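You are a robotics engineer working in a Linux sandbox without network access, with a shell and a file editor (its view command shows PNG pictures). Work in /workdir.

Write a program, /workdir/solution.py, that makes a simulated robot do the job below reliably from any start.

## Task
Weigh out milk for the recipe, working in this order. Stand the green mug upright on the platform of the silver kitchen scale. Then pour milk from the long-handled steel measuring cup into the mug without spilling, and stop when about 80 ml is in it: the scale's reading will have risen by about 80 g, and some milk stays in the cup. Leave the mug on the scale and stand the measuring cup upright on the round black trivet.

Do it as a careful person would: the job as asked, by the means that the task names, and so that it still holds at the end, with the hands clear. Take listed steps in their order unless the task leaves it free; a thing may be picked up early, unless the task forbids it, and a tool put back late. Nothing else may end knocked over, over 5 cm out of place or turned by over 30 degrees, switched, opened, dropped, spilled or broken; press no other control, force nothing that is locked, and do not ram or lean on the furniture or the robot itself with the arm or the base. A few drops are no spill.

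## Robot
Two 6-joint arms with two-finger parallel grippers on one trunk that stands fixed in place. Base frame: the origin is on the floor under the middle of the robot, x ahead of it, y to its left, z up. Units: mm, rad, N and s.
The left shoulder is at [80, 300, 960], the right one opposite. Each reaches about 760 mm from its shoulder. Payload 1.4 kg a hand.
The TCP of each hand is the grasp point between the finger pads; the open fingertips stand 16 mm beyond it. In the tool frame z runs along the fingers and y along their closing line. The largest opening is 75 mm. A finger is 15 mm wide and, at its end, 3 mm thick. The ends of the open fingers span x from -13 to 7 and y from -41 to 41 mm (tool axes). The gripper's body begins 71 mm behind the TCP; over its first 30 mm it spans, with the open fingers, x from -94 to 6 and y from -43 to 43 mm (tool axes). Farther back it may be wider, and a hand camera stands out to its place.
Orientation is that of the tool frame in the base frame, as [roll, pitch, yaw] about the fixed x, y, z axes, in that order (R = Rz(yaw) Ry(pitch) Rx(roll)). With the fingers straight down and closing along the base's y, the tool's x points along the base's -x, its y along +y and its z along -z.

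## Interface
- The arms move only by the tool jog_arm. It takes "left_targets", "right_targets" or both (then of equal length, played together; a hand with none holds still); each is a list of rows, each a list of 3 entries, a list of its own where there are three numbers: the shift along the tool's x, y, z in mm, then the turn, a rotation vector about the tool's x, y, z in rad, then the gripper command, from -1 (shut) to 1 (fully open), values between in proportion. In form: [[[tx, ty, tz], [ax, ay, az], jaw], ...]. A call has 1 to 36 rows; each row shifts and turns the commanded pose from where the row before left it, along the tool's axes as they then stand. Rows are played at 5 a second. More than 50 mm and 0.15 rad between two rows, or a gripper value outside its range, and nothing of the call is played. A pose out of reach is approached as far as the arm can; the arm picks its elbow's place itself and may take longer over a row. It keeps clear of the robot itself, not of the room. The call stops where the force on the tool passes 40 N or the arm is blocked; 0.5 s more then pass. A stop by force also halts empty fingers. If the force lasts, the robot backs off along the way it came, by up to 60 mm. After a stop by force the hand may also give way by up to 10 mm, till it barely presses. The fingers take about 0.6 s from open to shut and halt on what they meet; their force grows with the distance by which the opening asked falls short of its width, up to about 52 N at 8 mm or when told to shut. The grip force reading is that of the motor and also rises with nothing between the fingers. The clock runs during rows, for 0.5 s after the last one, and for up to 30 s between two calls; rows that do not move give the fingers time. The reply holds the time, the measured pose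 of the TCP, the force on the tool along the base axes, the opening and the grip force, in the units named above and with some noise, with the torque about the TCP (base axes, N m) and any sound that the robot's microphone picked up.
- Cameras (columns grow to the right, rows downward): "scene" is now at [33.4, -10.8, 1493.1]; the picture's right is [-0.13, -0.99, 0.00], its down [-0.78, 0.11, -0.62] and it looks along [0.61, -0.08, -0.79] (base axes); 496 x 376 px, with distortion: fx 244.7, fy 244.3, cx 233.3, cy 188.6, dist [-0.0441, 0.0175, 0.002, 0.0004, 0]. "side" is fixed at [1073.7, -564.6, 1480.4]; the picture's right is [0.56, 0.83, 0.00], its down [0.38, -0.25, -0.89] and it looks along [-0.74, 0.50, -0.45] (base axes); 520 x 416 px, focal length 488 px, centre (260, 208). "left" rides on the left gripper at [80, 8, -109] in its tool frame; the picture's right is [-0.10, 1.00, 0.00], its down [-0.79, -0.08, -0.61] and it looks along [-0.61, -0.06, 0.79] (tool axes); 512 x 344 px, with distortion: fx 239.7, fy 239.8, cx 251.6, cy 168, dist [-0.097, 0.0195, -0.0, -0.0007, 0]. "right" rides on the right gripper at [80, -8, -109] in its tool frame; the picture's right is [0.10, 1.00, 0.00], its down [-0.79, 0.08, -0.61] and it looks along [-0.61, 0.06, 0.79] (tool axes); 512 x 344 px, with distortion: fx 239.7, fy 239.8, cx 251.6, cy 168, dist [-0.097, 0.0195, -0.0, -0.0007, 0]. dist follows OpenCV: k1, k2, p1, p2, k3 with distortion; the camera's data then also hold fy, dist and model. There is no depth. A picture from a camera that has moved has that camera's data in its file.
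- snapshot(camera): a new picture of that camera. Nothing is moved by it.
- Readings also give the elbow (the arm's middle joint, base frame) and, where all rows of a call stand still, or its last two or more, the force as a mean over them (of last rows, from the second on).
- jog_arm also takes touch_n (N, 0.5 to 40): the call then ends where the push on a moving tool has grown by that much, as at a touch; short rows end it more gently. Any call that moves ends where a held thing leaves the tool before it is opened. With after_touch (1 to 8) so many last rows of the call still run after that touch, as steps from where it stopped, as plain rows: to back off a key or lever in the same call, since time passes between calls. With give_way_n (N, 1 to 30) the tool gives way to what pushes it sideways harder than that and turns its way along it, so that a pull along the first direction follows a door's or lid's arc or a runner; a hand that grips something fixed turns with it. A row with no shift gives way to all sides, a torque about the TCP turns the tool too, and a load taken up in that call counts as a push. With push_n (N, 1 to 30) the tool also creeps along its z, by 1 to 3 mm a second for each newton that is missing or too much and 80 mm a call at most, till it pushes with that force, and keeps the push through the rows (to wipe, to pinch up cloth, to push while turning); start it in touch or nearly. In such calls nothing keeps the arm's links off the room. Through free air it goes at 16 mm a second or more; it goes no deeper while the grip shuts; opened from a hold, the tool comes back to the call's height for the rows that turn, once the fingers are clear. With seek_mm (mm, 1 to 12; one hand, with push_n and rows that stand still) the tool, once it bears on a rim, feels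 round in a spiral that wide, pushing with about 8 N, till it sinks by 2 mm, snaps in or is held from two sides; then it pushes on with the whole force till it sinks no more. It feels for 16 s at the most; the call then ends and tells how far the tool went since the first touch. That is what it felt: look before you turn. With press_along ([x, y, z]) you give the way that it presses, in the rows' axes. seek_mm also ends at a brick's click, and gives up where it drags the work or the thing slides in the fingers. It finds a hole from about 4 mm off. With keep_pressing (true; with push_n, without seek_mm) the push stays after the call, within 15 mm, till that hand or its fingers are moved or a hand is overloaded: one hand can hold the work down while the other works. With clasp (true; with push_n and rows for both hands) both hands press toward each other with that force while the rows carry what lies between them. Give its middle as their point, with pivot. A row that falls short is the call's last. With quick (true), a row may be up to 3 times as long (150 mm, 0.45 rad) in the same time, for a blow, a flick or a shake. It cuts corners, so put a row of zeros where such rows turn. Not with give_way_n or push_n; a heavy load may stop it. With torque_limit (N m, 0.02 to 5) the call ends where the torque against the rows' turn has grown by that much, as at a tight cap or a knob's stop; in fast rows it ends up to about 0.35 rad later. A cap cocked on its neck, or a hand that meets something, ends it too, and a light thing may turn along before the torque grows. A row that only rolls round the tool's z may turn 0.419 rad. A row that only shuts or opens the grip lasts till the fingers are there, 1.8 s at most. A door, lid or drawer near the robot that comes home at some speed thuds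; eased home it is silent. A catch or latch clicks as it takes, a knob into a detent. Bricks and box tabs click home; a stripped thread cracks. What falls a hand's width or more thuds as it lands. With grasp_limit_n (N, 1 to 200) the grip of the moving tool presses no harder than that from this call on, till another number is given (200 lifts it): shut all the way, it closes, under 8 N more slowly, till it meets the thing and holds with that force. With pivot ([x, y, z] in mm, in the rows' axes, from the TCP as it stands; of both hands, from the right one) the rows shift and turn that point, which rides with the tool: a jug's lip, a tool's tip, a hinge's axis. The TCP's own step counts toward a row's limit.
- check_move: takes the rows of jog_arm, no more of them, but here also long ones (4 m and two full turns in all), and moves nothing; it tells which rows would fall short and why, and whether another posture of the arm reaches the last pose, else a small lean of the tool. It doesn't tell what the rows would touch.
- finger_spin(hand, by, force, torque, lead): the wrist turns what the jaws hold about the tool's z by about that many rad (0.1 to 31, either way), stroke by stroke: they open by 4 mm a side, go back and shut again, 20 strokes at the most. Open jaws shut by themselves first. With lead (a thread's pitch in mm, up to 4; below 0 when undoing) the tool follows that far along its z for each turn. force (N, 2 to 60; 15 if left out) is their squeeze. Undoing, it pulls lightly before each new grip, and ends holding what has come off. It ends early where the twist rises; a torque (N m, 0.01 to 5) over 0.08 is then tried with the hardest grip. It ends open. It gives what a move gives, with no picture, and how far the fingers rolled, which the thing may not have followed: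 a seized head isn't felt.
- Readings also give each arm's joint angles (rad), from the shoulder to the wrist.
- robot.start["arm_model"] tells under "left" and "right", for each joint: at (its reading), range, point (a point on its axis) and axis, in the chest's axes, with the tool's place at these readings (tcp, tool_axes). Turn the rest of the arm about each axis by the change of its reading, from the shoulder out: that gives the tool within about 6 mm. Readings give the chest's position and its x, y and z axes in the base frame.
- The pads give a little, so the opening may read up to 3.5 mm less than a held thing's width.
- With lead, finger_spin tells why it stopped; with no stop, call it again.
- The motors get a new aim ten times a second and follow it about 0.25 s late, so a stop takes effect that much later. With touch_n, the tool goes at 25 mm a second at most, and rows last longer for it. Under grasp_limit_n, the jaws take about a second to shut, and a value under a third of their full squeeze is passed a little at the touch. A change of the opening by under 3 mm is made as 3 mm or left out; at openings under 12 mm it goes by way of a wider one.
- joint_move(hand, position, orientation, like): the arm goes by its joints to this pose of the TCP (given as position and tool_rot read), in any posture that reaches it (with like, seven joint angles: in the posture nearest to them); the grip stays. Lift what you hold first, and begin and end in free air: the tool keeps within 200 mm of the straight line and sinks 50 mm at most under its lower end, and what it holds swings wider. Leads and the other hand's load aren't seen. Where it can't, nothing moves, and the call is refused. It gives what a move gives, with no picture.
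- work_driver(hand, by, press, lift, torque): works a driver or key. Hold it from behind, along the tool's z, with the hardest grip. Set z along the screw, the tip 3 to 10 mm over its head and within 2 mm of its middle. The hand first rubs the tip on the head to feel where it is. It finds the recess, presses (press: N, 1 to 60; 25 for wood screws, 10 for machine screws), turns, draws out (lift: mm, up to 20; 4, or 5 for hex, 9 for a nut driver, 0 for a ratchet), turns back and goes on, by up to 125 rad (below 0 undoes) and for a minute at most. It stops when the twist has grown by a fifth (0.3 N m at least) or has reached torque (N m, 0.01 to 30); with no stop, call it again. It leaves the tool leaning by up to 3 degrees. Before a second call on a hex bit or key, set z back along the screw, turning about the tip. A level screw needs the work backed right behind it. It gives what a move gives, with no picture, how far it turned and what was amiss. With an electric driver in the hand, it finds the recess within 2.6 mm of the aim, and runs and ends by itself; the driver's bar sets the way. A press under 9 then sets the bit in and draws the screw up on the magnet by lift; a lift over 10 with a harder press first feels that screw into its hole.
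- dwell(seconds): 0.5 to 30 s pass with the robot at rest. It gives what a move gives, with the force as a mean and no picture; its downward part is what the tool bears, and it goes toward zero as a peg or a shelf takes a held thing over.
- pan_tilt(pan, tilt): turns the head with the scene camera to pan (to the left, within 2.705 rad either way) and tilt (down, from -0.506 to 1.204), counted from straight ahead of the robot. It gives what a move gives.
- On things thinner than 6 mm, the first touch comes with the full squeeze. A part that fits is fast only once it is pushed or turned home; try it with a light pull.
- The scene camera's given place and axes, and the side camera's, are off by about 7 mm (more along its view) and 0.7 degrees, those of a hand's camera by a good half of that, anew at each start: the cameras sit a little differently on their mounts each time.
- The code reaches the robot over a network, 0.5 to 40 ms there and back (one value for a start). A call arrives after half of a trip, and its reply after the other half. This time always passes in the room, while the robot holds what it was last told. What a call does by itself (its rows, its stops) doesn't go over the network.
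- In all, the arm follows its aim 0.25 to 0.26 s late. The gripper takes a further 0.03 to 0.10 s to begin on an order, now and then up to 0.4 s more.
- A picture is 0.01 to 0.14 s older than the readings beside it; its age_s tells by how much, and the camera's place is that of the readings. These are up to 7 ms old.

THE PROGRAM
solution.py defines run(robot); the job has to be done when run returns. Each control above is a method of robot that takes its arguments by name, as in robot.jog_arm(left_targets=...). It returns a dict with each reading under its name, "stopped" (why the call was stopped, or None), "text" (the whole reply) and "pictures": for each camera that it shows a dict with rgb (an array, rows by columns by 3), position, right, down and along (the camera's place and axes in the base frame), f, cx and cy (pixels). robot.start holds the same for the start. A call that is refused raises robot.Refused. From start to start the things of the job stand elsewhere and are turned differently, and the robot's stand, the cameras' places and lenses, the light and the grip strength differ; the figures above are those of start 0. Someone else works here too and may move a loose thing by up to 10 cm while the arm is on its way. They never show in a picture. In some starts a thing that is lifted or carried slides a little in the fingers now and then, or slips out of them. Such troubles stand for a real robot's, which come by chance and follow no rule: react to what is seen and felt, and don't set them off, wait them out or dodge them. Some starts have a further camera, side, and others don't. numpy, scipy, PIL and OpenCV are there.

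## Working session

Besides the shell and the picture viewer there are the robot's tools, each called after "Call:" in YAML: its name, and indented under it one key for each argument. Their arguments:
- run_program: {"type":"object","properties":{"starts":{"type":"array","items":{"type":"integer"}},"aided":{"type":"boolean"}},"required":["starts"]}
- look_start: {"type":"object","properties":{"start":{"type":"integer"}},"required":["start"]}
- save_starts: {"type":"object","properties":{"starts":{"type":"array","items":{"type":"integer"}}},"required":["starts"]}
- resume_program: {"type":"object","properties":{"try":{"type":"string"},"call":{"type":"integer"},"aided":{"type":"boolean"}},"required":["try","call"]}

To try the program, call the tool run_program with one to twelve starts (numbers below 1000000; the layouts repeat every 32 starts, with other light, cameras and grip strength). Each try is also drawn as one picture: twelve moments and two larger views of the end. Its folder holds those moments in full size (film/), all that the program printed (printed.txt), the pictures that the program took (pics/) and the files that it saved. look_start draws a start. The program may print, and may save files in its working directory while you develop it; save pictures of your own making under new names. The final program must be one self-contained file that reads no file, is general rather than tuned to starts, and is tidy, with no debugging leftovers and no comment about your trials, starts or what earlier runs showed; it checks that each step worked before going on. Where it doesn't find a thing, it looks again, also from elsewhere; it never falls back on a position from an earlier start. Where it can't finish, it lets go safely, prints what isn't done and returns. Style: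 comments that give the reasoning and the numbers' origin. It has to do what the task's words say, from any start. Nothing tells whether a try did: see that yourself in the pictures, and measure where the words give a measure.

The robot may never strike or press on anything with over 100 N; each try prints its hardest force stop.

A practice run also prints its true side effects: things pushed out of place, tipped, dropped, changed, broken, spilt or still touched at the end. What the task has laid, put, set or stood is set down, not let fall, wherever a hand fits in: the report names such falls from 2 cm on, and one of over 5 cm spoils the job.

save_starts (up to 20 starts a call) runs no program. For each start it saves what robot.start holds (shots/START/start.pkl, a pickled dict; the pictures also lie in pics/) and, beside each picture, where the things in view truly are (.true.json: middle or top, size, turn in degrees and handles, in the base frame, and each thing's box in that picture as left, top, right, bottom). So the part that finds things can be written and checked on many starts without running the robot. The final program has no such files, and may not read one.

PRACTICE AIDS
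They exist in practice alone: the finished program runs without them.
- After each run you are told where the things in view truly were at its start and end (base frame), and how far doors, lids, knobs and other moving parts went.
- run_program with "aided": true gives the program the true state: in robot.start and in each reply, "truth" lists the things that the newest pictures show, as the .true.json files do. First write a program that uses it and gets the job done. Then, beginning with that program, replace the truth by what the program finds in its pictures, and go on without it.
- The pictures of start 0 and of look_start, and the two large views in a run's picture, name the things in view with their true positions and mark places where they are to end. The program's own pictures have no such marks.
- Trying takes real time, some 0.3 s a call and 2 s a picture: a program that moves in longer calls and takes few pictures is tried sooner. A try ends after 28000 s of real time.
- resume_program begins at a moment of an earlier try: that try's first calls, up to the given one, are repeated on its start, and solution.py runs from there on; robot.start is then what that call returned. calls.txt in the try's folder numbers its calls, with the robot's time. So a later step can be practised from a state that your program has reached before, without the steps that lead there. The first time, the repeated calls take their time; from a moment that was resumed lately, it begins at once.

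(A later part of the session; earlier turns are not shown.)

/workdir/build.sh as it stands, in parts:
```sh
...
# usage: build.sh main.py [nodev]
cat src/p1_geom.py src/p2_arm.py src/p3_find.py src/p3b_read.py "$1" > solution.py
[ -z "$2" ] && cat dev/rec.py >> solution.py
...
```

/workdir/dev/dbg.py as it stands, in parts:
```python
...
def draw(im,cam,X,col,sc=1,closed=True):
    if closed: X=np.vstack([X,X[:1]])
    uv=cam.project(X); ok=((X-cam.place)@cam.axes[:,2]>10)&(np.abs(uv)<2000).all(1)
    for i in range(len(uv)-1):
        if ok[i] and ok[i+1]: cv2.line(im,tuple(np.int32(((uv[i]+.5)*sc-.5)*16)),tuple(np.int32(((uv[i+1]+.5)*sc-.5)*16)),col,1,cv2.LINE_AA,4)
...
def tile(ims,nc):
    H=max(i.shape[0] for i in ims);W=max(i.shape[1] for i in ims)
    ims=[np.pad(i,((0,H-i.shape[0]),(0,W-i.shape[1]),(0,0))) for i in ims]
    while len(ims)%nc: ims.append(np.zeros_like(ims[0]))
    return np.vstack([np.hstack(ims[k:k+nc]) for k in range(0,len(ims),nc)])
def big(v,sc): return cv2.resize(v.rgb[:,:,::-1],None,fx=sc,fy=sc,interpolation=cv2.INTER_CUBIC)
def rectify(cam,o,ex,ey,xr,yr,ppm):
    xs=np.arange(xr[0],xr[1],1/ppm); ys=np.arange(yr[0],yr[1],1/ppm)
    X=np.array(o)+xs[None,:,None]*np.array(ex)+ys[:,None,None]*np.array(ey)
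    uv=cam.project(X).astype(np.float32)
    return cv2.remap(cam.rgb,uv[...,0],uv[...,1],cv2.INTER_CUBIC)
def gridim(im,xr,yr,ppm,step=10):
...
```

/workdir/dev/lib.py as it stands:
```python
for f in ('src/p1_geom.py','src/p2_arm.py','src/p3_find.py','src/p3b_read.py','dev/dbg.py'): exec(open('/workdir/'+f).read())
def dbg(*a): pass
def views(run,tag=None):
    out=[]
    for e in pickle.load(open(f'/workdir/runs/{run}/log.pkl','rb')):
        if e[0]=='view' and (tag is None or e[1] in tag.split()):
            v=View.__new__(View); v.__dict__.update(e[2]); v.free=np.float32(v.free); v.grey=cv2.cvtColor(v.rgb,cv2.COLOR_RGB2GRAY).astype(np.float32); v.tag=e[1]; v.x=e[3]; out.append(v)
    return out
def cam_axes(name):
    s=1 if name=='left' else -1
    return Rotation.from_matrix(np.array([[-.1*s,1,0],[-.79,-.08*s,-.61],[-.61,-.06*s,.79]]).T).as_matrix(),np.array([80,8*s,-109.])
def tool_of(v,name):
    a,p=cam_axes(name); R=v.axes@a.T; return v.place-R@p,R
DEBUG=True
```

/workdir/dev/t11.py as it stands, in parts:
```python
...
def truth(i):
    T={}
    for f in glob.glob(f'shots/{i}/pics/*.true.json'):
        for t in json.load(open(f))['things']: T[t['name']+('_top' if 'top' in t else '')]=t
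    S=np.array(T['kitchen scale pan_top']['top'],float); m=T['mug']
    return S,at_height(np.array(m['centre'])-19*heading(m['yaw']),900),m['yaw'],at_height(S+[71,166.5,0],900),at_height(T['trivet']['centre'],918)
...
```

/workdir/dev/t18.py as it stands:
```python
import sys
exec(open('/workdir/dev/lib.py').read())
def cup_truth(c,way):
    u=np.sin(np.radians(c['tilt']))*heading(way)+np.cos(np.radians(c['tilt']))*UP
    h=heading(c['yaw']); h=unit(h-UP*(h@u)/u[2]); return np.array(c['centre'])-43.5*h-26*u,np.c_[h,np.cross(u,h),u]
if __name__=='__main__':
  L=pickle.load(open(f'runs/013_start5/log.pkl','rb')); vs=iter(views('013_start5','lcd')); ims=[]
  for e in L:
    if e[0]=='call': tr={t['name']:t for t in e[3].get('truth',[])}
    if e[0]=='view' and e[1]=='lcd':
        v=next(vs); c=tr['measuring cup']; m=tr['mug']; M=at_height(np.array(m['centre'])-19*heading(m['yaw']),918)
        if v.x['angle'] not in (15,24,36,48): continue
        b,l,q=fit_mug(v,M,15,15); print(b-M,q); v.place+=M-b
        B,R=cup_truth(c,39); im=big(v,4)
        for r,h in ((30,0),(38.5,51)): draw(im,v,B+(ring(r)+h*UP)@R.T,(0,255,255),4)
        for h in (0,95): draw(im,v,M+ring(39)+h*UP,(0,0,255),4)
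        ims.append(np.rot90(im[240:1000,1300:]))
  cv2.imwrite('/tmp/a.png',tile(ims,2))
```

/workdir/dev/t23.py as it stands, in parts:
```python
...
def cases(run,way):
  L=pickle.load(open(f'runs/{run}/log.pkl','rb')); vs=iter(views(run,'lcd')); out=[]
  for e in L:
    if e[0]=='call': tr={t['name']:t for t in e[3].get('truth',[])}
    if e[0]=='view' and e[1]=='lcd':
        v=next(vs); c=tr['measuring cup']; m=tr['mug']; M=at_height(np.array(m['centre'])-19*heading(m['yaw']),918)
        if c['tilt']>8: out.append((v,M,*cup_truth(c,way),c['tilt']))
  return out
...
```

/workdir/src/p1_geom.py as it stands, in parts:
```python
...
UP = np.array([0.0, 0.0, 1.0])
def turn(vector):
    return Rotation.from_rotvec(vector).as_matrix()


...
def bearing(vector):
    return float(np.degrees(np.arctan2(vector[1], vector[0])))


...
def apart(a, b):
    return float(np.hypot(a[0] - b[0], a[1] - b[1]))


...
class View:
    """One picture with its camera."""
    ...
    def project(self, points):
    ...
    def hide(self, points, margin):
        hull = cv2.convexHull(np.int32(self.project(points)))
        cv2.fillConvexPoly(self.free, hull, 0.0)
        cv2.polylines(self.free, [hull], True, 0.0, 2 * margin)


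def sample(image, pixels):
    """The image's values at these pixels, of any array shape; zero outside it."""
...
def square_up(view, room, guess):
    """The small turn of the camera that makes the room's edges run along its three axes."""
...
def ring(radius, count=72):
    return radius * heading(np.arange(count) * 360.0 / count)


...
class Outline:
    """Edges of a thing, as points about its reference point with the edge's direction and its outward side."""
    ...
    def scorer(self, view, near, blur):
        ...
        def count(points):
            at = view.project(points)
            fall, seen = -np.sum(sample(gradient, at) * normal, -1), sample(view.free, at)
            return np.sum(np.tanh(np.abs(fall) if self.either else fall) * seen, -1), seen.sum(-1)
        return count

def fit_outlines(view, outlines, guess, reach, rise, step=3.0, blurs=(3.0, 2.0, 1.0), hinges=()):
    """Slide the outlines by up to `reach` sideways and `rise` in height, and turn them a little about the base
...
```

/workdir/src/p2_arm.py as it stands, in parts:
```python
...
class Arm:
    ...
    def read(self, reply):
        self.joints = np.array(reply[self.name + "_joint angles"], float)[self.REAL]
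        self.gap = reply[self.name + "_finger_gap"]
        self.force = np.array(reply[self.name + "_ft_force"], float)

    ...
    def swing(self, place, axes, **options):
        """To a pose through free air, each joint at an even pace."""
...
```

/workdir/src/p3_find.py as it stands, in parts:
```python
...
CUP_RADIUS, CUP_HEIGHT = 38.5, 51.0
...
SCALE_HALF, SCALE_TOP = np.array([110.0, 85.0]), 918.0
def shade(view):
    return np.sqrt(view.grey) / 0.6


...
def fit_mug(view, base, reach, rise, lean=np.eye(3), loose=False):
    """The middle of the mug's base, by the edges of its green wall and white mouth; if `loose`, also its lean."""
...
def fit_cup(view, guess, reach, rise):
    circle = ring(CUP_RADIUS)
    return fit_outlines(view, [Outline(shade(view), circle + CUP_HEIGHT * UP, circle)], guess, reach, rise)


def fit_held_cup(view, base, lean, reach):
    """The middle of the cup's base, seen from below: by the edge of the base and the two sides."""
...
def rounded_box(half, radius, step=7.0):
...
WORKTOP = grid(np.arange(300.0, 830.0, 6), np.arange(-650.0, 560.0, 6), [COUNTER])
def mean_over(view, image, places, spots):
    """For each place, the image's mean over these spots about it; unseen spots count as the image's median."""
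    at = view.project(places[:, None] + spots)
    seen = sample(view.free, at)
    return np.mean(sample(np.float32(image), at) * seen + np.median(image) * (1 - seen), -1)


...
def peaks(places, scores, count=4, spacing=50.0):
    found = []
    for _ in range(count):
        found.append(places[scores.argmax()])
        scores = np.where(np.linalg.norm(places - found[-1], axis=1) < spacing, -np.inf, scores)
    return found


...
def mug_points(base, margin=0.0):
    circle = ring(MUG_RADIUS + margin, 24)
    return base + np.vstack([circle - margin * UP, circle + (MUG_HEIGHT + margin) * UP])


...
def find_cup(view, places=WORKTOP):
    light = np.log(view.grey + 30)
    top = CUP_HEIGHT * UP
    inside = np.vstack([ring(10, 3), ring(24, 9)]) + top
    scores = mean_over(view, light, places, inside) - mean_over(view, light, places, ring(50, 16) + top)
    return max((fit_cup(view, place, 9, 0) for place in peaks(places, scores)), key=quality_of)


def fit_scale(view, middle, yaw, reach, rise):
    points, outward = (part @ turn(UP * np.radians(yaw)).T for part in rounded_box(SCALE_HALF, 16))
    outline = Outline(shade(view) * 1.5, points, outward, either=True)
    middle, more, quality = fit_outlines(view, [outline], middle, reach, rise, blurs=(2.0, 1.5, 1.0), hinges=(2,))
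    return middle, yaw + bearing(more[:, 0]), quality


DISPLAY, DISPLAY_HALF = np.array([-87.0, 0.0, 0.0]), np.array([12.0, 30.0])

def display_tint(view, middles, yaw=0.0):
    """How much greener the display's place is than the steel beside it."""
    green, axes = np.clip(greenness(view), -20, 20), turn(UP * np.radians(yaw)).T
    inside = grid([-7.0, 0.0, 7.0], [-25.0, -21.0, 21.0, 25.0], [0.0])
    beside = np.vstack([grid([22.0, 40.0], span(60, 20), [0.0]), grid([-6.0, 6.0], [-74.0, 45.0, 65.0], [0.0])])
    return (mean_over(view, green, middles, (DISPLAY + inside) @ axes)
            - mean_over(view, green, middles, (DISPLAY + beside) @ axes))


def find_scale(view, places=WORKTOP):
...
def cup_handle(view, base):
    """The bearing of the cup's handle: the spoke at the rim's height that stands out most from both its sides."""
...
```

```bash
cd /workdir && ls runs/018_start3/pics | grep scene | tr '\n' ' '; ls runs/018_start5/pics | grep scene| tr '\n' ' '; cat runs/018_start5/pics/*scene.json | head -c 700; ls runs/018_start5/pics | head -20; cat dev/t11.py
```

```text
000_scene.json 000_scene.png 010_scene.json 010_scene.png 041_scene.json 041_scene.png 153_scene.json 153_scene.png 158_scene.json 158_scene.png 174_scene.json 174_scene.png 190_scene.json 190_scene.png 205_scene.json 205_scene.png 219_scene.json 219_scene.png 233_scene.json 233_scene.png 247_scene.json 247_scene.png 000_scene.json 000_scene.png 005_scene.json 005_scene.png 039_scene.json 039_scene.png 236_scene.json 236_scene.png 241_scene.json 241_scene.png 256_scene.json 256_scene.png 271_scene.json 271_scene.png 285_scene.json 285_scene.png 300_scene.json 300_scene.png 315_scene.json 315_scene.png 329_scene.json 329_scene.png {"position": [22.8, -9.3, 1481.3], "right": [-0.1339, -0.991, 0.0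], "down": [-0.8669, 0.1171, -0.4845], "along": [0.4801, -0.0649, -0.8748], "f": 208.4, "cx": 233.3, "cy": 188.6, "fy": 208.0, "dist": [-0.0441, 0.0175, 0.002, 0.0004, 0], "model": "radial", "age_s": 0.039}{"position": [40.3, 0.1, 1502.0], "right": [0.0016, -1.0, 0.0], "down": [-0.7179, -0.0012, -0.6961], "along": [0.6961, 0.0011, -0.7179], "f": 208.4, "cx": 233.3, "cy": 188.6, "fy": 208.0, "dist": [-0.0441, 0.0175, 0.002, 0.0004, 0], "model": "radial", "age_s": 0.035}{"position": [40.3, 0.2, 1502.0], "right": [0.0017, -1.0, 0.0], "down": [-0.7179, -0.0012, -0.6962], "along": [0.6962, 0.0012, -0.7179], "f": 208.4, "cx": 233.3, 000_left.json
000_left.png
000_right.json
000_right.png
000_scene.json
000_scene.png
000_side.json
000_side.png
005_scene.json
005_scene.png
008_right.json
008_right.png
010_right.json
010_right.png
013_right.json
013_right.png
015_right.json
015_right.png
021_right.json
021_right.png
exec(open('dev/lib.py').read())
import json,glob,time
def truth(i):
    T={}
    for f in glob.glob(f'shots/{i}/pics/*.true.json'):
        for t in json.load(open(f))['things']: T[t['name']+('_top' if 'top' in t else '')]=t
    S=np.array(T['kitchen scale pan_top']['top'],float); m=T['mug']
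    return S,at_height(np.array(m['centre'])-19*heading(m['yaw']),900),m['yaw'],at_height(S+[71,166.5,0],900),at_height(T['trivet']['centre'],918)
if __name__=='__main__':
  for i in range(32):
    s=pickle.load(open(f'shots/{i}/start.pkl','rb')); v=View(s['pictures']['scene']); S,mug,my,cup,tr=truth(i); t=time.time()
    w,sp,n=square_up(v,np.eye(3),np.zeros(3)); v.swing(turn(w),v.place)
    m,qm=find_mug(v); h=mug_handle(v,m); T,qt=find_trivet(v); sc,yaw,qs=find_scale(v); v.hide(mug_points(m),2); c,qc=find_cup(v)
    f=lambda e:'%4.0f %4.0f'%tuple(e[:2])
    print('%2d mug'%i,f(m-mug),'%.2f h%4.0f(%4.0f) | triv'%(qm,wrap(h-my),my),f(T-tr),'%.2f | scale'%qt,f(sc-S+[18,0,0]),'%4.1f %.2f | cup'%(yaw,qs),f(c-cup),'%.2f  %.1fs'%(qc,time.time()-t))
```

```bash
cd /workdir && cat >> dev/lib.py <<'E'
import json,glob
def pic(path):
    d=json.load(open(path[:-4]+'.json')); d['rgb']=cv2.imread(path)[:,:,::-1].copy(); return View(d)
def scene(path):
    v=pic(path); f=square_up(v,np.eye(3),np.zeros(3)); v.swing(turn(f[0]),v.place); return v
E
cat > dev/t25.py <<'E'
exec(open('/workdir/dev/lib.py').read())
ims=[]
for p,c in (('runs/018_start3/pics/158_scene.png',[532,181,918]),('runs/018_start5/pics/241_scene.png',[449,174,918]),(sorted(glob.glob('runs/018_start0/pics/*scene.png'))[-1],[417,197,918])):
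    v=scene(p); b,_,q=fit_cup(v,np.array(c,float),24,0); print(b,q,cup_handle(v,b))
    f,_,qq=find_cup(v); print('  ',f,qq,cup_handle(v,f))
    im=big(v,4); draw(im,v,b+ring(38.5)+51*UP,(0,0,255),4); draw(im,v,f+ring(38.5)+51*UP,(255,0,255),4); u=np.int32(v.project(b)*4); ims.append(im[u[1]-400:u[1]+200,max(0,u[0]-450):u[0]+200])
cv2.imwrite('pics/a.png',tile(ims,3))
v=pic('runs/018_start5/pics/008_right.png'); cv2.imwrite('pics/b.png',big(v,2))
E
python3 dev/t25.py
```

```text
[556.41 172.99 918.  ] 0.7165628494231829 (np.float64(-106.5), np.float32(0.56007236))
   [691.82 496.88 900.  ] 0.8633812601766137 (np.float64(45.0), np.float32(0.36500666))
[462.3  170.62 918.  ] 0.47849141993023525 (np.float64(-48.0), np.float32(0.5301477))
   [649.55 459.46 900.  ] 0.862886496754151 (np.float64(-117.0), np.float32(0.47462425))
[411.64 199.33 918.  ] 0.9001549666831316 (np.float64(-48.0), np.float32(0.8206585))
   [423.85 205.77 900.  ] 0.8547566851490613 (np.float64(-48.0), np.float32(0.8307025))
```

View /workdir/pics/a.png

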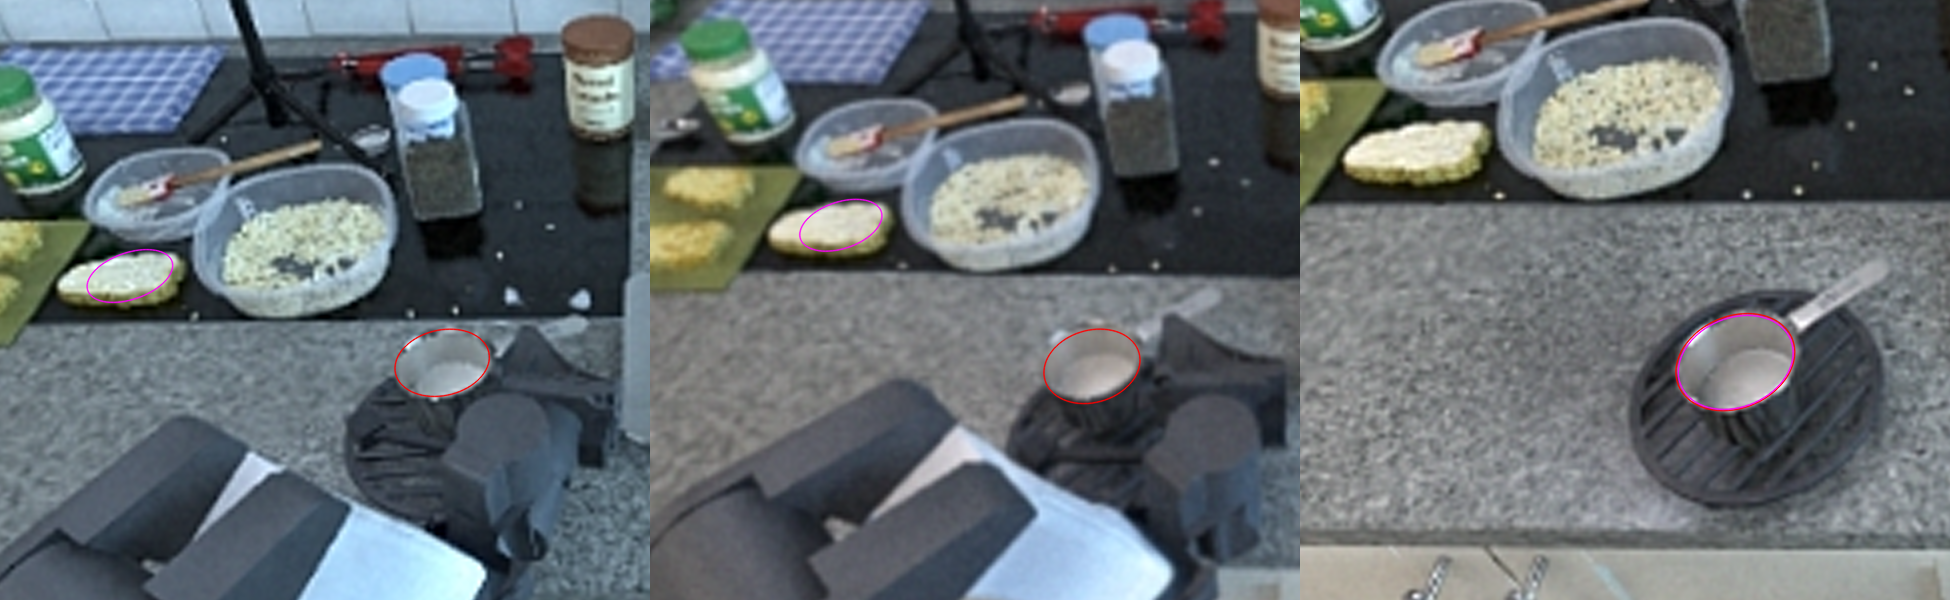

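View /workdir/pics/b.png

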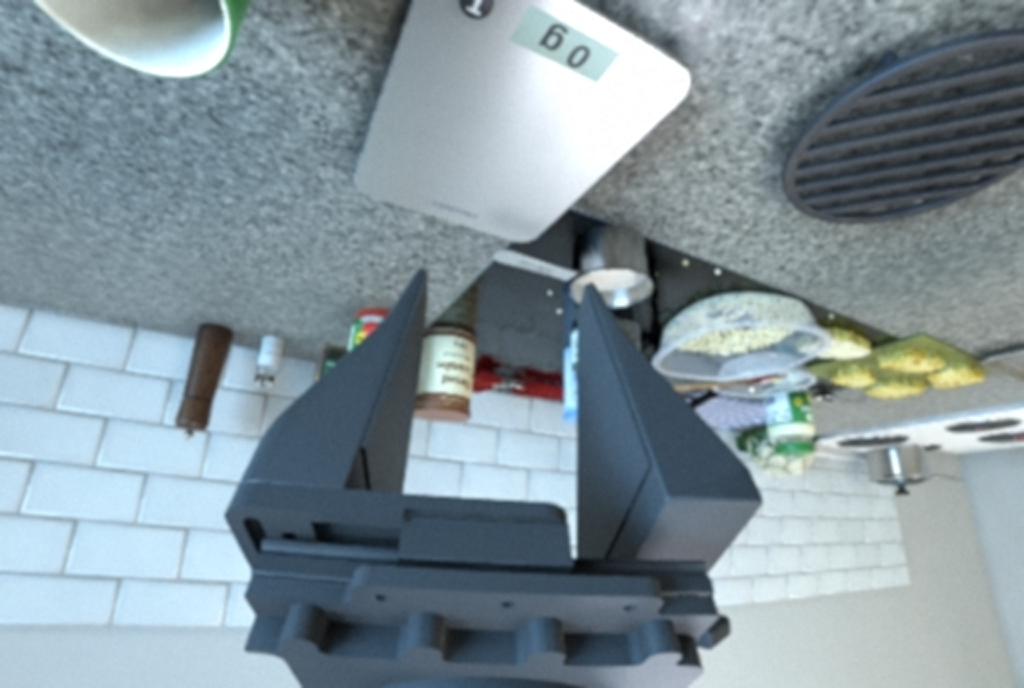

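```bash
cd /workdir && cat > dev/t26.py <<'E'
exec(open('/workdir/dev/t11.py').read().split("if __name__")[0])
def cands(view):
    light = np.log(view.grey + 30); top = CUP_HEIGHT * UP; places=WORKTOP
    inside = np.vstack([ring(10, 3), ring(24, 9)]) + top
    scores = mean_over(view, light, places, inside) - mean_over(view, light, places, ring(50, 16) + top)
    out=[]
    for place in peaks(places, scores,8):
        b,_,q=fit_cup(view, place, 9, 0); out.append((b,q,cup_handle(view,b)))
    return out
def rep(v,cup,name):
    c=cands(v); t=[(k,x) for k,x in enumerate(c) if apart(x[0],cup)<40]; f=max((x for x in c if apart(x[0],cup)>=40),key=lambda x:x[1]+x[2][1])
    print(name,'true',['%d: %.2f %.2f'%(k,x[1],x[2][1]) for k,x in t],'false %.2f %.2f'%(f[1],f[2][1]),f[0])
for i in range(0,32):
    s=pickle.load(open(f'shots/{i}/start.pkl','rb')); v=View(s['pictures']['scene']); S,mug,my,cup,tr=truth(i)
    w,sp,n=square_up(v,np.eye(3),np.zeros(3)); v.swing(turn(w),v.place); v.hide(mug_points(mug),3); rep(v,cup,i)
for p,c in (('runs/018_start3/pics/174_scene.png',[542,181,918]),('runs/018_start5/pics/256_scene.png',[459,174,918]),(sorted(glob.glob('runs/018_start0/pics/*scene.png'))[-1],[417,197,918])):
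    v=scene(p); rep(v,c,p); b,_,q=fit_cup(v,np.array(c,float),24,0); print(b,q,cup_handle(v,b))
E
python3 dev/t26.py
```

```text
0 true ['0: 0.98 0.88'] false 0.47 0.62 [658.32 420.83 900.  ]
1 true ['0: 0.98 0.94'] false 0.84 0.47 [641.95 553.7  900.  ]
2 true ['1: 0.98 0.88'] false 0.98 0.45 [649.23 458.18 900.  ]
3 true ['0: 0.99 0.94'] false 0.71 0.88 [809.77 548.78 900.  ]
4 true ['1: 0.98 0.86'] false 0.96 0.43 [656.96 476.09 900.  ]
5 true ['0: 0.98 0.87'] false 0.77 0.50 [638.56 440.95 900.  ]
6 true ['0: 0.99 0.84'] false 0.86 0.46 [694.04 455.65 900.  ]
7 true ['0: 0.99 0.92'] false 0.39 0.76 [ 314.61 -581.8   900.  ]
8 true ['0: 0.98 0.91'] false 0.41 0.72 [ 344.29 -563.56  900.  ]
9 true ['0: 0.98 0.89'] false 0.48 0.64 [547.63 283.27 900.  ]
10 true ['0: 0.98 0.78'] false 0.88 0.60 [704.39 469.5  900.  ]
11 true ['1: 0.99 0.88'] false 0.85 0.32 [682.45 458.84 900.  ]
12 true ['1: 0.98 0.84'] false 0.70 0.85 [812.06 515.93 900.  ]
13 true ['1: 0.98 0.83'] false 0.77 0.31 [635.51 532.15 900.  ]
14 true ['1: 0.98 0.89'] false 0.85 0.41 [689.9  541.01 900.  ]
15 true ['1: 0.96 0.88'] false 0.66 0.80 [809.75 510.58 900.  ]
16 true ['0: 0.99 0.96'] false 0.59 0.63 [ 512.15 -370.56  900.  ]
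17 true ['1: 0.98 0.92'] false 0.96 0.55 [656.56 520.86 900.  ]
18 true ['0: 0.99 0.89'] false 0.37 0.82 [396.66 367.02 900.  ]
19 true ['1: 0.98 0.87'] false 0.88 0.40 [697.56 509.47 900.  ]
20 true ['0: 0.98 0.93'] false 0.55 0.60 [708.31 297.85 900.  ]
21 true ['0: 0.98 0.90'] false 0.46 0.57 [655.81 517.42 900.  ]
22 true ['0: 0.99 0.90'] false 0.62 0.68 [549.69 293.74 900.  ]
23 true ['1: 0.98 0.91'] false 0.62 0.86 [740.73 463.25 900.  ]
24 true ['1: 0.98 0.91'] false 0.68 0.83 [813.71 517.19 900.  ]
25 true ['0: 0.97 0.83'] false 0.50 0.64 [ 358.47 -569.6   900.  ]
26 true ['0: 0.98 0.88'] false 0.51 0.69 [546.39 193.63 900.  ]
27 true ['0: 0.98 0.88'] false 0.51 0.62 [710.83 299.92 900.  ]
28 true ['0: 0.98 0.87'] false 0.53 0.61 [714.47 290.15 900.  ]
29 true ['0: 0.97 0.89'] false 0.51 0.53 [716.1  294.98 900.  ]
30 true ['0: 0.99 0.97'] false 0.55 0.58 [654.12 490.25 900.  ]
31 true ['0: 0.98 0.88'] false 0.33 0.71 [381.39 357.13 900.  ]
runs/018_start3/pics/174_scene.png true ['2: 0.73 0.84'] false 0.76 0.82 [806.17 549.5  900.  ]
[534.67 168.67 918.  ] 0.7205345813089067 (np.float64(-67.5), np.float32(0.85625005))
runs/018_start5/pics/256_scene.png true ['2: 0.60 0.75'] false 0.86 0.46 [647.74 456.88 900.  ]
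[449.85 167.58 918.  ] 0.5886965740923209 (np.float64(-49.5), np.float32(0.7623488))
runs/018_start0/pics/172_scene.png true ['1: 0.85 0.83'] false 0.84 0.36 [641.31 505.42 900.  ]
[411.64 199.33 918.  ] 0.9001549666831316 (np.float64(-48.0), np.float32(0.8206585))
```

```bash
cd /workdir && cat > dev/t27.py <<'E'
exec(open('/workdir/dev/lib.py').read())
ims=[]
for v in views('018_start0','scale'):
    m=v.x['found']; im=rectify(v,m,[0,-1,0],[-1,0,0],(-100,100),(30,130),4); ims.append(gridim(im,(-100,100),(30,130),4))
cv2.imwrite('pics/a.png',tile(ims,2))
E
python3 dev/t27.py
```

```text
(no output)
```

View /workdir/pics/a.png

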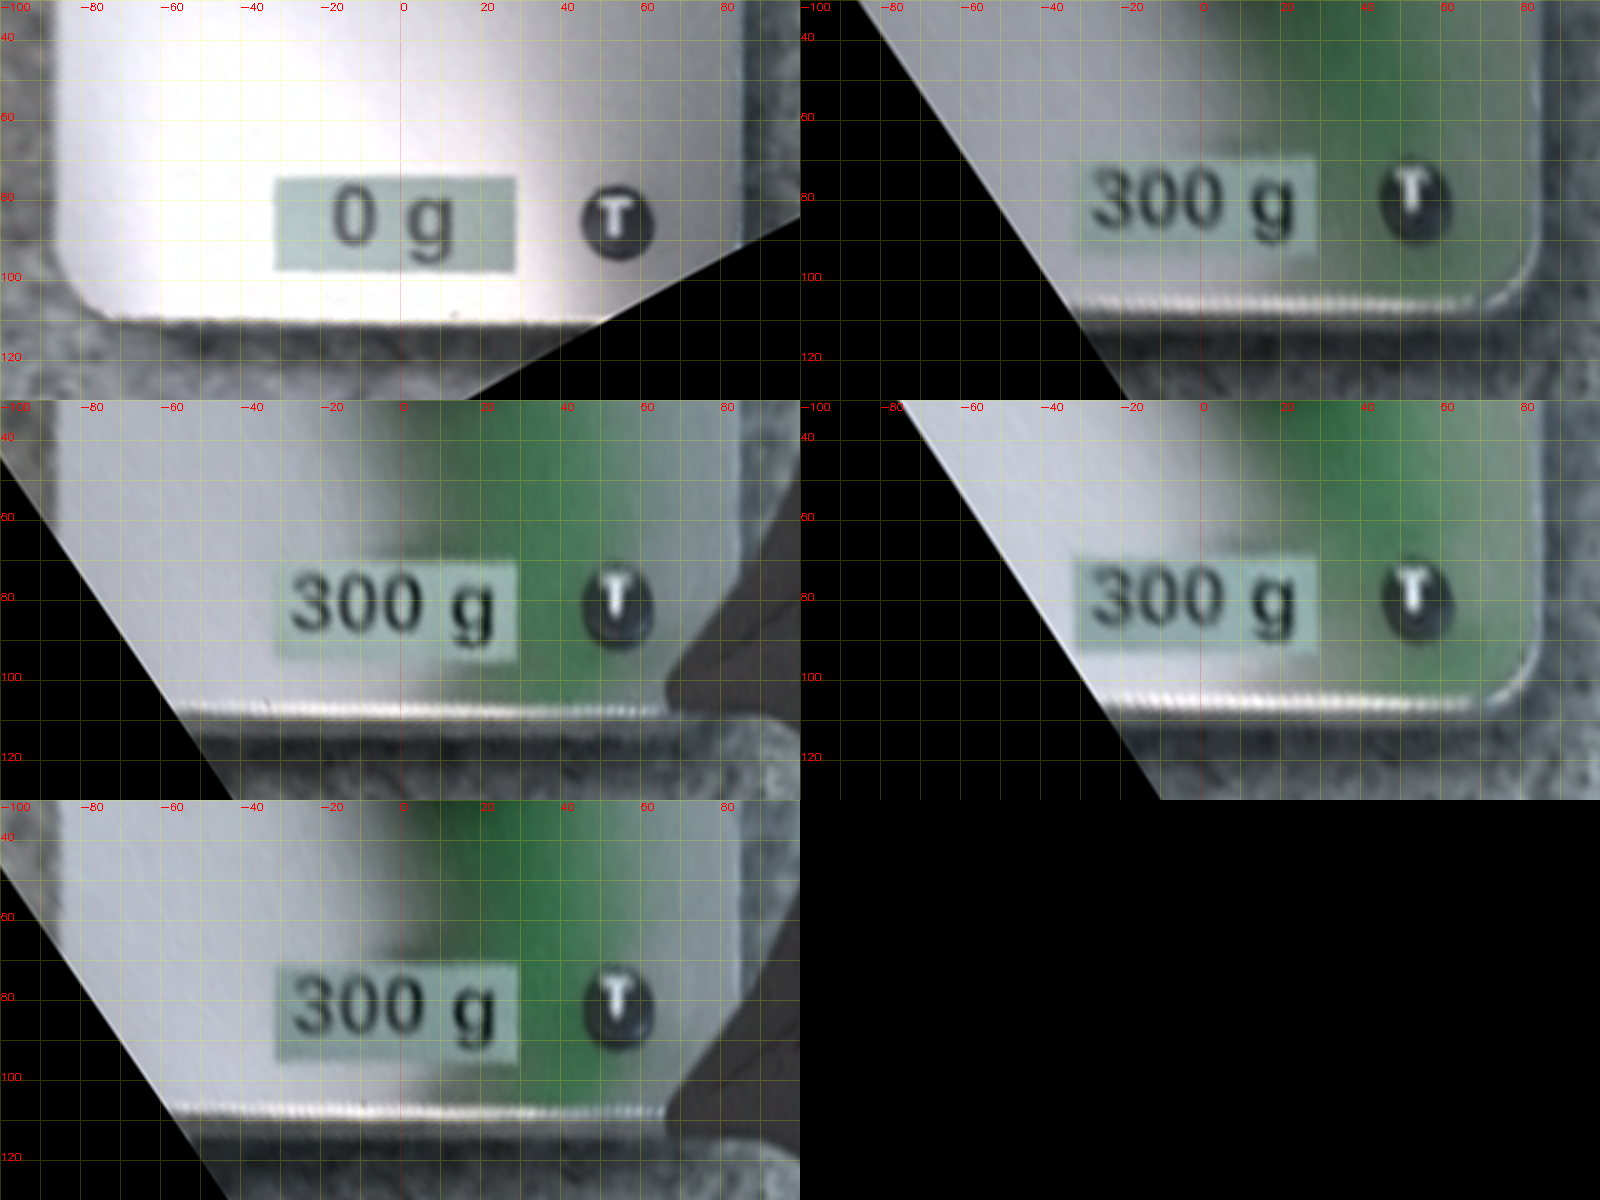

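```bash
cd /workdir && python3 - <<'E'
p='src/p3_find.py'; s=open(p).read()
old=s[s.index("def fit_scale("):s.index("def display_tint")]
new='''DISPLAY, DISPLAY_HALF = np.array([-86.0, 0.0, 0.0]), np.array([12.0, 30.0])
BUTTON, BUTTON_RADIUS = np.array([-86.0, -55.0, 1.0]), 9.0


def fit_scale(view, middle, yaw, reach, rise):
    axes, light, circle = turn(UP * np.radians(yaw)).T, shade(view) * 1.5, ring(BUTTON_RADIUS, 24)
    (edge, out), (frame, beside) = rounded_box(SCALE_HALF, 16), rounded_box(DISPLAY_HALF, 2, 6.0)
    outlines = [Outline(light, edge @ axes, out @ axes, either=True),
                Outline(light, (DISPLAY + frame) @ axes, beside @ axes, either=True),
                Outline(-light, (BUTTON + circle) @ axes, circle @ axes)]
    middle, more, quality = fit_outlines(view, outlines, middle, reach, rise, blurs=(2.0, 1.5, 1.0), hinges=(2,))
    return middle, yaw + bearing(more[:, 0]), quality


'''
s=s.replace(old,new)
open(p,'w').write(s)
E
cat > dev/t28.py <<'E'
exec(open('/workdir/dev/t11.py').read().split("if __name__")[0])
for i in range(0,32):
    s=pickle.load(open(f'shots/{i}/start.pkl','rb')); v=View(s['pictures']['scene']); S,mug,my,cup,tr=truth(i)
    w,sp,n=square_up(v,np.eye(3),np.zeros(3)); v.swing(turn(w),v.place); v.hide(mug_points(mug),3)
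    sc,yaw,q=find_scale(v); f=max(fit_scale(v,sc+d,0,12,0)[2] for d in ([60,0,0],[0,60,0],[0,-60,0],[-50,0,0],[40,40,0]))
    print(i,sc-S+[18,0,0],'%.1f %.2f  off: %.2f'%(yaw,q,f))
for v in views('018_start0','scale'):
    m=v.x['found']; b,y,q=fit_scale(v,m,0,24,15); print(b-m,y,q,max(fit_scale(v,m+d,0,24,15)[2] for d in ([60,0,0],[0,60,0],[0,-60,0],[-50,0,0],[40,40,0])))
E
python3 dev/t28.py
```

```text
0 [-7.46  5.3   0.  ] -0.2 0.74  off: 0.59
1 [-6.88 -3.2   0.  ] 0.3 0.80  off: 0.62
2 [ 7.09 -2.23  0.  ] 0.2 0.80  off: 0.57
3 [ 1.68 -9.03  0.  ] -0.4 0.78  off: 0.78
4 [9.87 5.36 0.  ] -0.2 0.78  off: 0.78
5 [-1.9  -0.31  0.  ] 0.0 0.71  off: 0.56
6 [-4.83 -0.53  0.  ] -0.0 0.71  off: 0.55
7 [-6.17 -2.86  0.  ] -0.2 0.84  off: 0.84
8 [0.56 0.46 0.  ] -0.5 0.77  off: 0.57
9 [-2.03 -2.    0.  ] 0.9 0.74  off: 0.56
10 [7.81 2.27 0.  ] -0.8 0.69  off: 0.60
11 [-15.62   3.09   0.  ] 0.4 0.74  off: 0.59
12 [ 0.18 -2.31  0.  ] -0.6 0.74  off: 0.57
13 [-6.52  2.86  0.  ] -0.3 0.73  off: 0.54
14 [-3.13 -3.43  0.  ] 0.6 0.71  off: 0.56
15 [-1.61 -6.71  0.  ] 0.4 0.73  off: 0.58
16 [-0.67 -0.93  0.  ] -0.4 0.80  off: 0.61
17 [ 5.94 -1.91  0.  ] -0.4 0.75  off: 0.58
18 [-3.04 -0.5   0.  ] 0.5 0.80  off: 0.60
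19 [ 0.04 -3.63  0.  ] 0.6 0.72  off: 0.54
20 [ 1.29 -1.33  0.  ] -0.7 0.77  off: 0.58
21 [8.81 7.51 0.  ] 0.2 0.75  off: 0.56
22 [ 2.18 -3.75  0.  ] -0.2 0.74  off: 0.55
23 [ 4.44 -2.24  0.  ] 0.4 0.79  off: 0.59
24 [ 1.91 -1.39  0.  ] 0.3 0.78  off: 0.61
25 [ 1.48 -4.69  0.  ] -0.4 0.70  off: 0.54
26 [-0.89  8.05  0.  ] -0.4 0.79  off: 0.59
27 [-5.47 -2.98  0.  ] -0.1 0.78  off: 0.59
28 [10.65 -4.86  0.  ] -0.4 0.75  off: 0.58
29 [ 5.26 -1.16  0.  ] -0.4 0.74  off: 0.58
30 [-3.51  3.14  0.  ] 0.2 0.80  off: 0.61
31 [-1.33 -1.87  0.  ] -0.4 0.75  off: 0.75
[-0.21  0.15  0.52] -0.21820802575867282 0.9173147441354911 0.6176141935115786
[ 5.12  0.59 -1.8 ] -0.19508995300192142 0.7356495026661087 0.6916763870316581
[0.52 0.23 0.57] -0.21450195204820302 0.7585134946681553 0.6697515707187571
[ 3.93  0.09 -0.3 ] -0.19880693184330317 0.7802919017919471 0.6890591285631151
[0.94 0.21 0.07] -0.3615222400609178 0.802213355976273 0.6619580032752838
```

```bash
cd /workdir && cat dev/t23.py; python3 - <<'E'
p='src/p1_geom.py'; s=open(p).read()
old="""            fall, seen = -np.sum(sample(gradient, at) * normal, -1), sample(view.free, at)
            return np.sum(np.tanh(np.abs(fall) if self.either else fall) * seen, -1), seen.sum(-1)
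"""
new="""            slope, seen = sample(gradient, at), sample(view.free, at)
            fall = -np.sum(slope * normal, -1)
            if self.either:
                square = np.sum(slope * slope, -1) + 1e-6
                found = np.tanh(np.sqrt(square)) * (2 * fall * fall / square - 1)
            else:
                found = np.tanh(fall)
            return np.sum(found * seen, -1), seen.sum(-1)
"""
assert old in s
open(p,'w').write(s.replace(old,new))
E
python3 dev/t28.py
```

```text
import sys,time
exec(open('dev/t18.py').read().split("if __name__")[0])
def cases(run,way):
  L=pickle.load(open(f'runs/{run}/log.pkl','rb')); vs=iter(views(run,'lcd')); out=[]
  for e in L:
    if e[0]=='call': tr={t['name']:t for t in e[3].get('truth',[])}
    if e[0]=='view' and e[1]=='lcd':
        v=next(vs); c=tr['measuring cup']; m=tr['mug']; M=at_height(np.array(m['centre'])-19*heading(m['yaw']),918)
        if c['tilt']>8: out.append((v,M,*cup_truth(c,way),c['tilt']))
  return out
rng=np.random.default_rng(0)
for run,way in (('013_start5',39),('015_start5',39),('016_start5',39),('017_start7',41)):
    C=cases(run,way); v,M=C[0][:2]; mm=[fit_mug(c[0],M,9,9) for c in C[:3]]; dm=np.mean([m[0]-M for m in mm],0); print(run,'mug',[(m[0]-M).round(1) for m in mm],mm[0][2]); 
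    sc,yaw,q=fit_scale(v,v.x['scale'],0,6,6); print(' scale',sc-[570,-100 if '5'==run[-1] else -50,918])
    for v,M,B,R,t in C[::2]:
        t0=time.time(); b,_,q=fit_held_cup(v,B+rng.uniform(-15,15,3),R,24); print('  ',t,b-B,b-B-dm,'%.2f %.2f'%(q,time.time()-t0))
0 [-7.5   4.94  0.  ] -0.4 0.62  off: 0.41
1 [-7.2  -3.12  0.  ] 0.6 0.71  off: 0.43
2 [ 6.42 -2.57  0.  ] 0.0 0.68  off: 0.42
3 [ 1.63 -9.08  0.  ] -0.2 0.64  off: 0.41
4 [9.69 5.25 0.  ] -0.2 0.69  off: 0.45
5 [-1.58 -0.36  0.  ] -0.2 0.59  off: 0.38
6 [-4.44 -0.98  0.  ] -0.4 0.59  off: 0.37
7 [-6.52 -3.1   0.  ] -0.2 0.71  off: 0.42
8 [0.45 0.57 0.  ] -0.5 0.65  off: 0.41
9 [-0.21 -2.9   0.  ] -0.2 0.62  off: 0.39
10 [7.96 2.25 0.  ] -0.8 0.57  off: 0.44
11 [-12.49   1.61   0.  ] -0.4 0.61  off: 0.41
12 [-0.02 -2.59  0.  ] -0.6 0.61  off: 0.40
13 [-6.92  2.82  0.  ] -0.3 0.60  off: 0.38
14 [-3.01 -4.18  0.  ] 0.1 0.60  off: 0.39
15 [-1.52 -7.17  0.  ] 0.1 0.60  off: 0.42
16 [-0.63 -1.14  0.  ] -0.5 0.71  off: 0.44
17 [ 5.72 -1.75  0.  ] -0.2 0.67  off: 0.42
18 [-2.78 -0.99  0.  ] -0.1 0.68  off: 0.41
19 [ 0.38 -3.88  0.  ] 0.7 0.58  off: 0.36
20 [ 0.11 -1.33  0.  ] -0.4 0.64  off: 0.41
21 [8.6  7.25 0.  ] 0.1 0.65  off: 0.41
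22 [ 2.18 -4.12  0.  ] -0.7 0.64  off: 0.38
23 [ 4.38 -2.65  0.  ] 0.3 0.67  off: 0.43
24 [ 2.69 -2.56  0.  ] -0.1 0.66  off: 0.44
25 [ 1.02 -5.07  0.  ] -0.5 0.59  off: 0.38
26 [-1.64  8.    0.  ] -0.3 0.67  off: 0.43
27 [-5.41 -3.35  0.  ] -0.4 0.68  off: 0.42
28 [10.23 -4.97  0.  ] -0.6 0.64  off: 0.42
29 [ 5.49 -1.35  0.  ] -0.4 0.62  off: 0.41
30 [-3.57  3.03  0.  ] 0.3 0.73  off: 0.43
31 [-1.37 -1.83  0.  ] -0.4 0.62  off: 0.40
[-0.24  0.24  0.55] -0.2200995894470864 0.8702384216199475 0.4825661083934709
[ 3.49  0.38 -0.39] -0.12233577328264564 0.6971115478910809 0.6970950039476506
[1.12 0.33 0.25] -0.3178031468999605 0.6887979398046891 0.500018598114283
[ 3.25 -0.12  0.57] -0.327680868901854 0.7168917638258498 0.5757959674390787
[0.86 0.27 0.17] -0.2044825384188612 0.7257303129782021 0.5190596502961351
```

```bash
cd /workdir && python3 dev/t23.py 2>&1 | cut -c1-150; cat dev/t18.py | head -20
```

```text
013_start5 mug [array([7.5, 3.5, 1.9]), array([6.2, 3.2, 2.1]), array([6.1, 3.2, 2.2])] 0.7558636597430228
 scale [1.44 2.21 0.14]
   10 [9.04 2.48 2.43] [ 2.43 -0.8   0.38] 0.59 0.12
   16 [11.59  1.26  2.73] [ 4.98 -2.03  0.67] 0.56 0.11
   22 [13.65  1.22  3.38] [ 7.04 -2.06  1.32] 0.66 0.13
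   27 [15.87  0.08  3.  ] [ 9.26 -3.2   0.95] 0.69 0.13
   33 [-0.24  1.48  3.11] [-6.85 -1.81  1.05] 0.70 0.12
   39 [0.57 1.68 3.47] [-6.04 -1.61  1.41] 0.73 0.13
   45 [3.81 1.85 3.47] [-2.8  -1.43  1.41] 0.72 0.12
   51 [1.7  1.64 3.06] [-4.91 -1.65  1.01] 0.80 0.12
015_start5 mug [array([10.6,  2.6,  2.9]), array([9.6, 2.5, 3.5]), array([9.6, 2.2, 3.3])] 0.7565957916659748
 scale [5.62 0.82 0.85]
   16 [7.34 1.48 3.83] [-2.6  -0.94  0.57] 0.59 0.11
   25 [27.81  1.98  3.4 ] [17.88 -0.44  0.13] 0.59 0.11
   31 [19.64  1.9   3.54] [ 9.71 -0.51  0.27] 0.58 0.11
   36 [10.48  2.32  3.28] [ 0.55 -0.1   0.01] 0.59 0.11
   43 [5.95 1.84 4.01] [-3.99 -0.58  0.74] 0.63 0.11
   48 [4.68 1.37 3.58] [-5.25 -1.05  0.31] 0.65 0.13
   54 [7.18 1.41 4.43] [-2.75 -1.01  1.16] 0.72 0.12
   54 [7.57 1.61 4.52] [-2.36 -0.81  1.25] 0.73 0.12
   46 [7.9  1.8  5.32] [-2.03 -0.62  2.05] 0.60 0.11
016_start5 mug [array([10.4,  2.5,  2.9]), array([10.1,  2.2,  2.8]), array([9.7, 1.9, 2.9])] 0.7532837531565104
 scale [5.5  0.65 0.83]
   16 [12.68  0.57  3.25] [ 2.6  -1.65  0.37] 0.59 0.10
   26 [18.66  1.8   2.49] [ 8.58 -0.41 -0.38] 0.51 0.10
   30 [5.26 1.16 4.09] [-4.82 -1.05  1.22] 0.53 0.10
   35 [7.55 0.9  4.48] [-2.54 -1.31  1.61] 0.62 0.11
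   39 [6.39 1.22 4.5 ] [-3.69 -0.99  1.62] 0.64 0.10
   43 [12.76  1.04  2.89] [ 2.67 -1.17  0.01] 0.55 0.11
   48 [8.08 1.69 4.02] [-2.   -0.52  1.15] 0.64 0.10
   52 [7.13 1.63 3.85] [-2.96 -0.58  0.97] 0.62 0.11
   56 [3.32 1.36 4.17] [-6.76 -0.85  1.29] 0.61 0.12
   61 [5.67 2.01 3.78] [-4.41 -0.2   0.9 ] 0.56 0.11
   11 [15.46  1.63  2.32] [ 5.37 -0.58 -0.55] 0.46 0.10
017_start7 mug [array([ 3.5, -1.6,  3.5]), array([ 3.4, -1.9,  3.7]), array([ 2.7, -1.9,  3.8])] 0.8684032981873328
 scale [-2.89 -2.28  1.37]
   15 [-0.99 -1.44  3.66] [-4.19  0.38  0.01] 0.54 0.11
   25 [ 7.91 -1.02  4.42] [4.71 0.8  0.77] 0.62 0.10
   31 [-2.65 -0.64  6.17] [-5.85  1.18  2.52] 0.53 0.10
   36 [ 9.77 -1.23  4.35] [6.58 0.59 0.7 ] 0.59 0.11
   40 [-4.46 -1.55  4.49] [-7.66  0.27  0.84] 0.57 0.10
   46 [-4.05 -0.78  5.49] [-7.25  1.04  1.84] 0.58 0.09
   51 [-1.31 -0.96  5.33] [-4.51  0.86  1.68] 0.62 0.10
   56 [-1.74 -0.51  4.96] [-4.93  1.31  1.31] 0.68 0.10
   61 [-3.91 -1.91  5.52] [-7.1  -0.09  1.87] 0.61 0.10
   10 [ 2.43 -2.37  3.4 ] [-0.77 -0.55 -0.25] 0.46 0.10
import sys
exec(open('/workdir/dev/lib.py').read())
def cup_truth(c,way):
    u=np.sin(np.radians(c['tilt']))*heading(way)+np.cos(np.radians(c['tilt']))*UP
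    h=heading(c['yaw']); h=unit(h-UP*(h@u)/u[2]); return np.array(c['centre'])-43.5*h-26*u,np.c_[h,np.cross(u,h),u]
if __name__=='__main__':
  L=pickle.load(open(f'runs/013_start5/log.pkl','rb')); vs=iter(views('013_start5','lcd')); ims=[]
  for e in L:
    if e[0]=='call': tr={t['name']:t for t in e[3].get('truth',[])}
    if e[0]=='view' and e[1]=='lcd':
        v=next(vs); c=tr['measuring cup']; m=tr['mug']; M=at_height(np.array(m['centre'])-19*heading(m['yaw']),918)
        if v.x['angle'] not in (15,24,36,48): continue
        b,l,q=fit_mug(v,M,15,15); print(b-M,q); v.place+=M-b
        B,R=cup_truth(c,39); im=big(v,4)
        for r,h in ((30,0),(38.5,51)): draw(im,v,B+(ring(r)+h*UP)@R.T,(0,255,255),4)
        for h in (0,95): draw(im,v,M+ring(39)+h*UP,(0,0,255),4)
        ims.append(np.rot90(im[240:1000,1300:]))
  cv2.imwrite('/tmp/a.png',tile(ims,2))
```

```bash
cd /workdir && cat > dev/t29.py <<'E'
exec(open('dev/t23.py').read().split("rng=")[0])
ims=[]
for run,way,idx in (('015_start5',39,(0,2,4,8)),('017_start7',41,(0,2,6,12))):
    C=cases(run,way)
    for k in idx:
        v,M,B,R,t=C[k]; b,l,q=fit_mug(v,M,15,15); v.place+=M-b
        im=big(v,4); f,_,q=fit_held_cup(v,B,R,12)
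        ov=im.copy()
        for r,h in ((36,0),(38.5,51)): draw(ov,v,B+(ring(r)+h*UP)@R.T,(0,255,255),4)
        draw(ov,v,f+ring(36)@R.T,(0,0,255),4)
        im=cv2.addWeighted(im,0.5,ov,0.5,0); u=np.int32(v.project(B)*4)
        im=np.pad(im,((400,400),(400,400),(0,0)))[u[1]+400-240:u[1]+400+240,u[0]+400-200:u[0]+400+300]
        im=np.ascontiguousarray(np.rot90(im)); cv2.putText(im,'%d %s'%(t,(f-B).round()),(4,14),0,0.5,(0,0,255)); ims.append(im)
cv2.imwrite('pics/a.png',tile(ims,4))
E
python3 dev/t29.py
```

```text
(no output)
```

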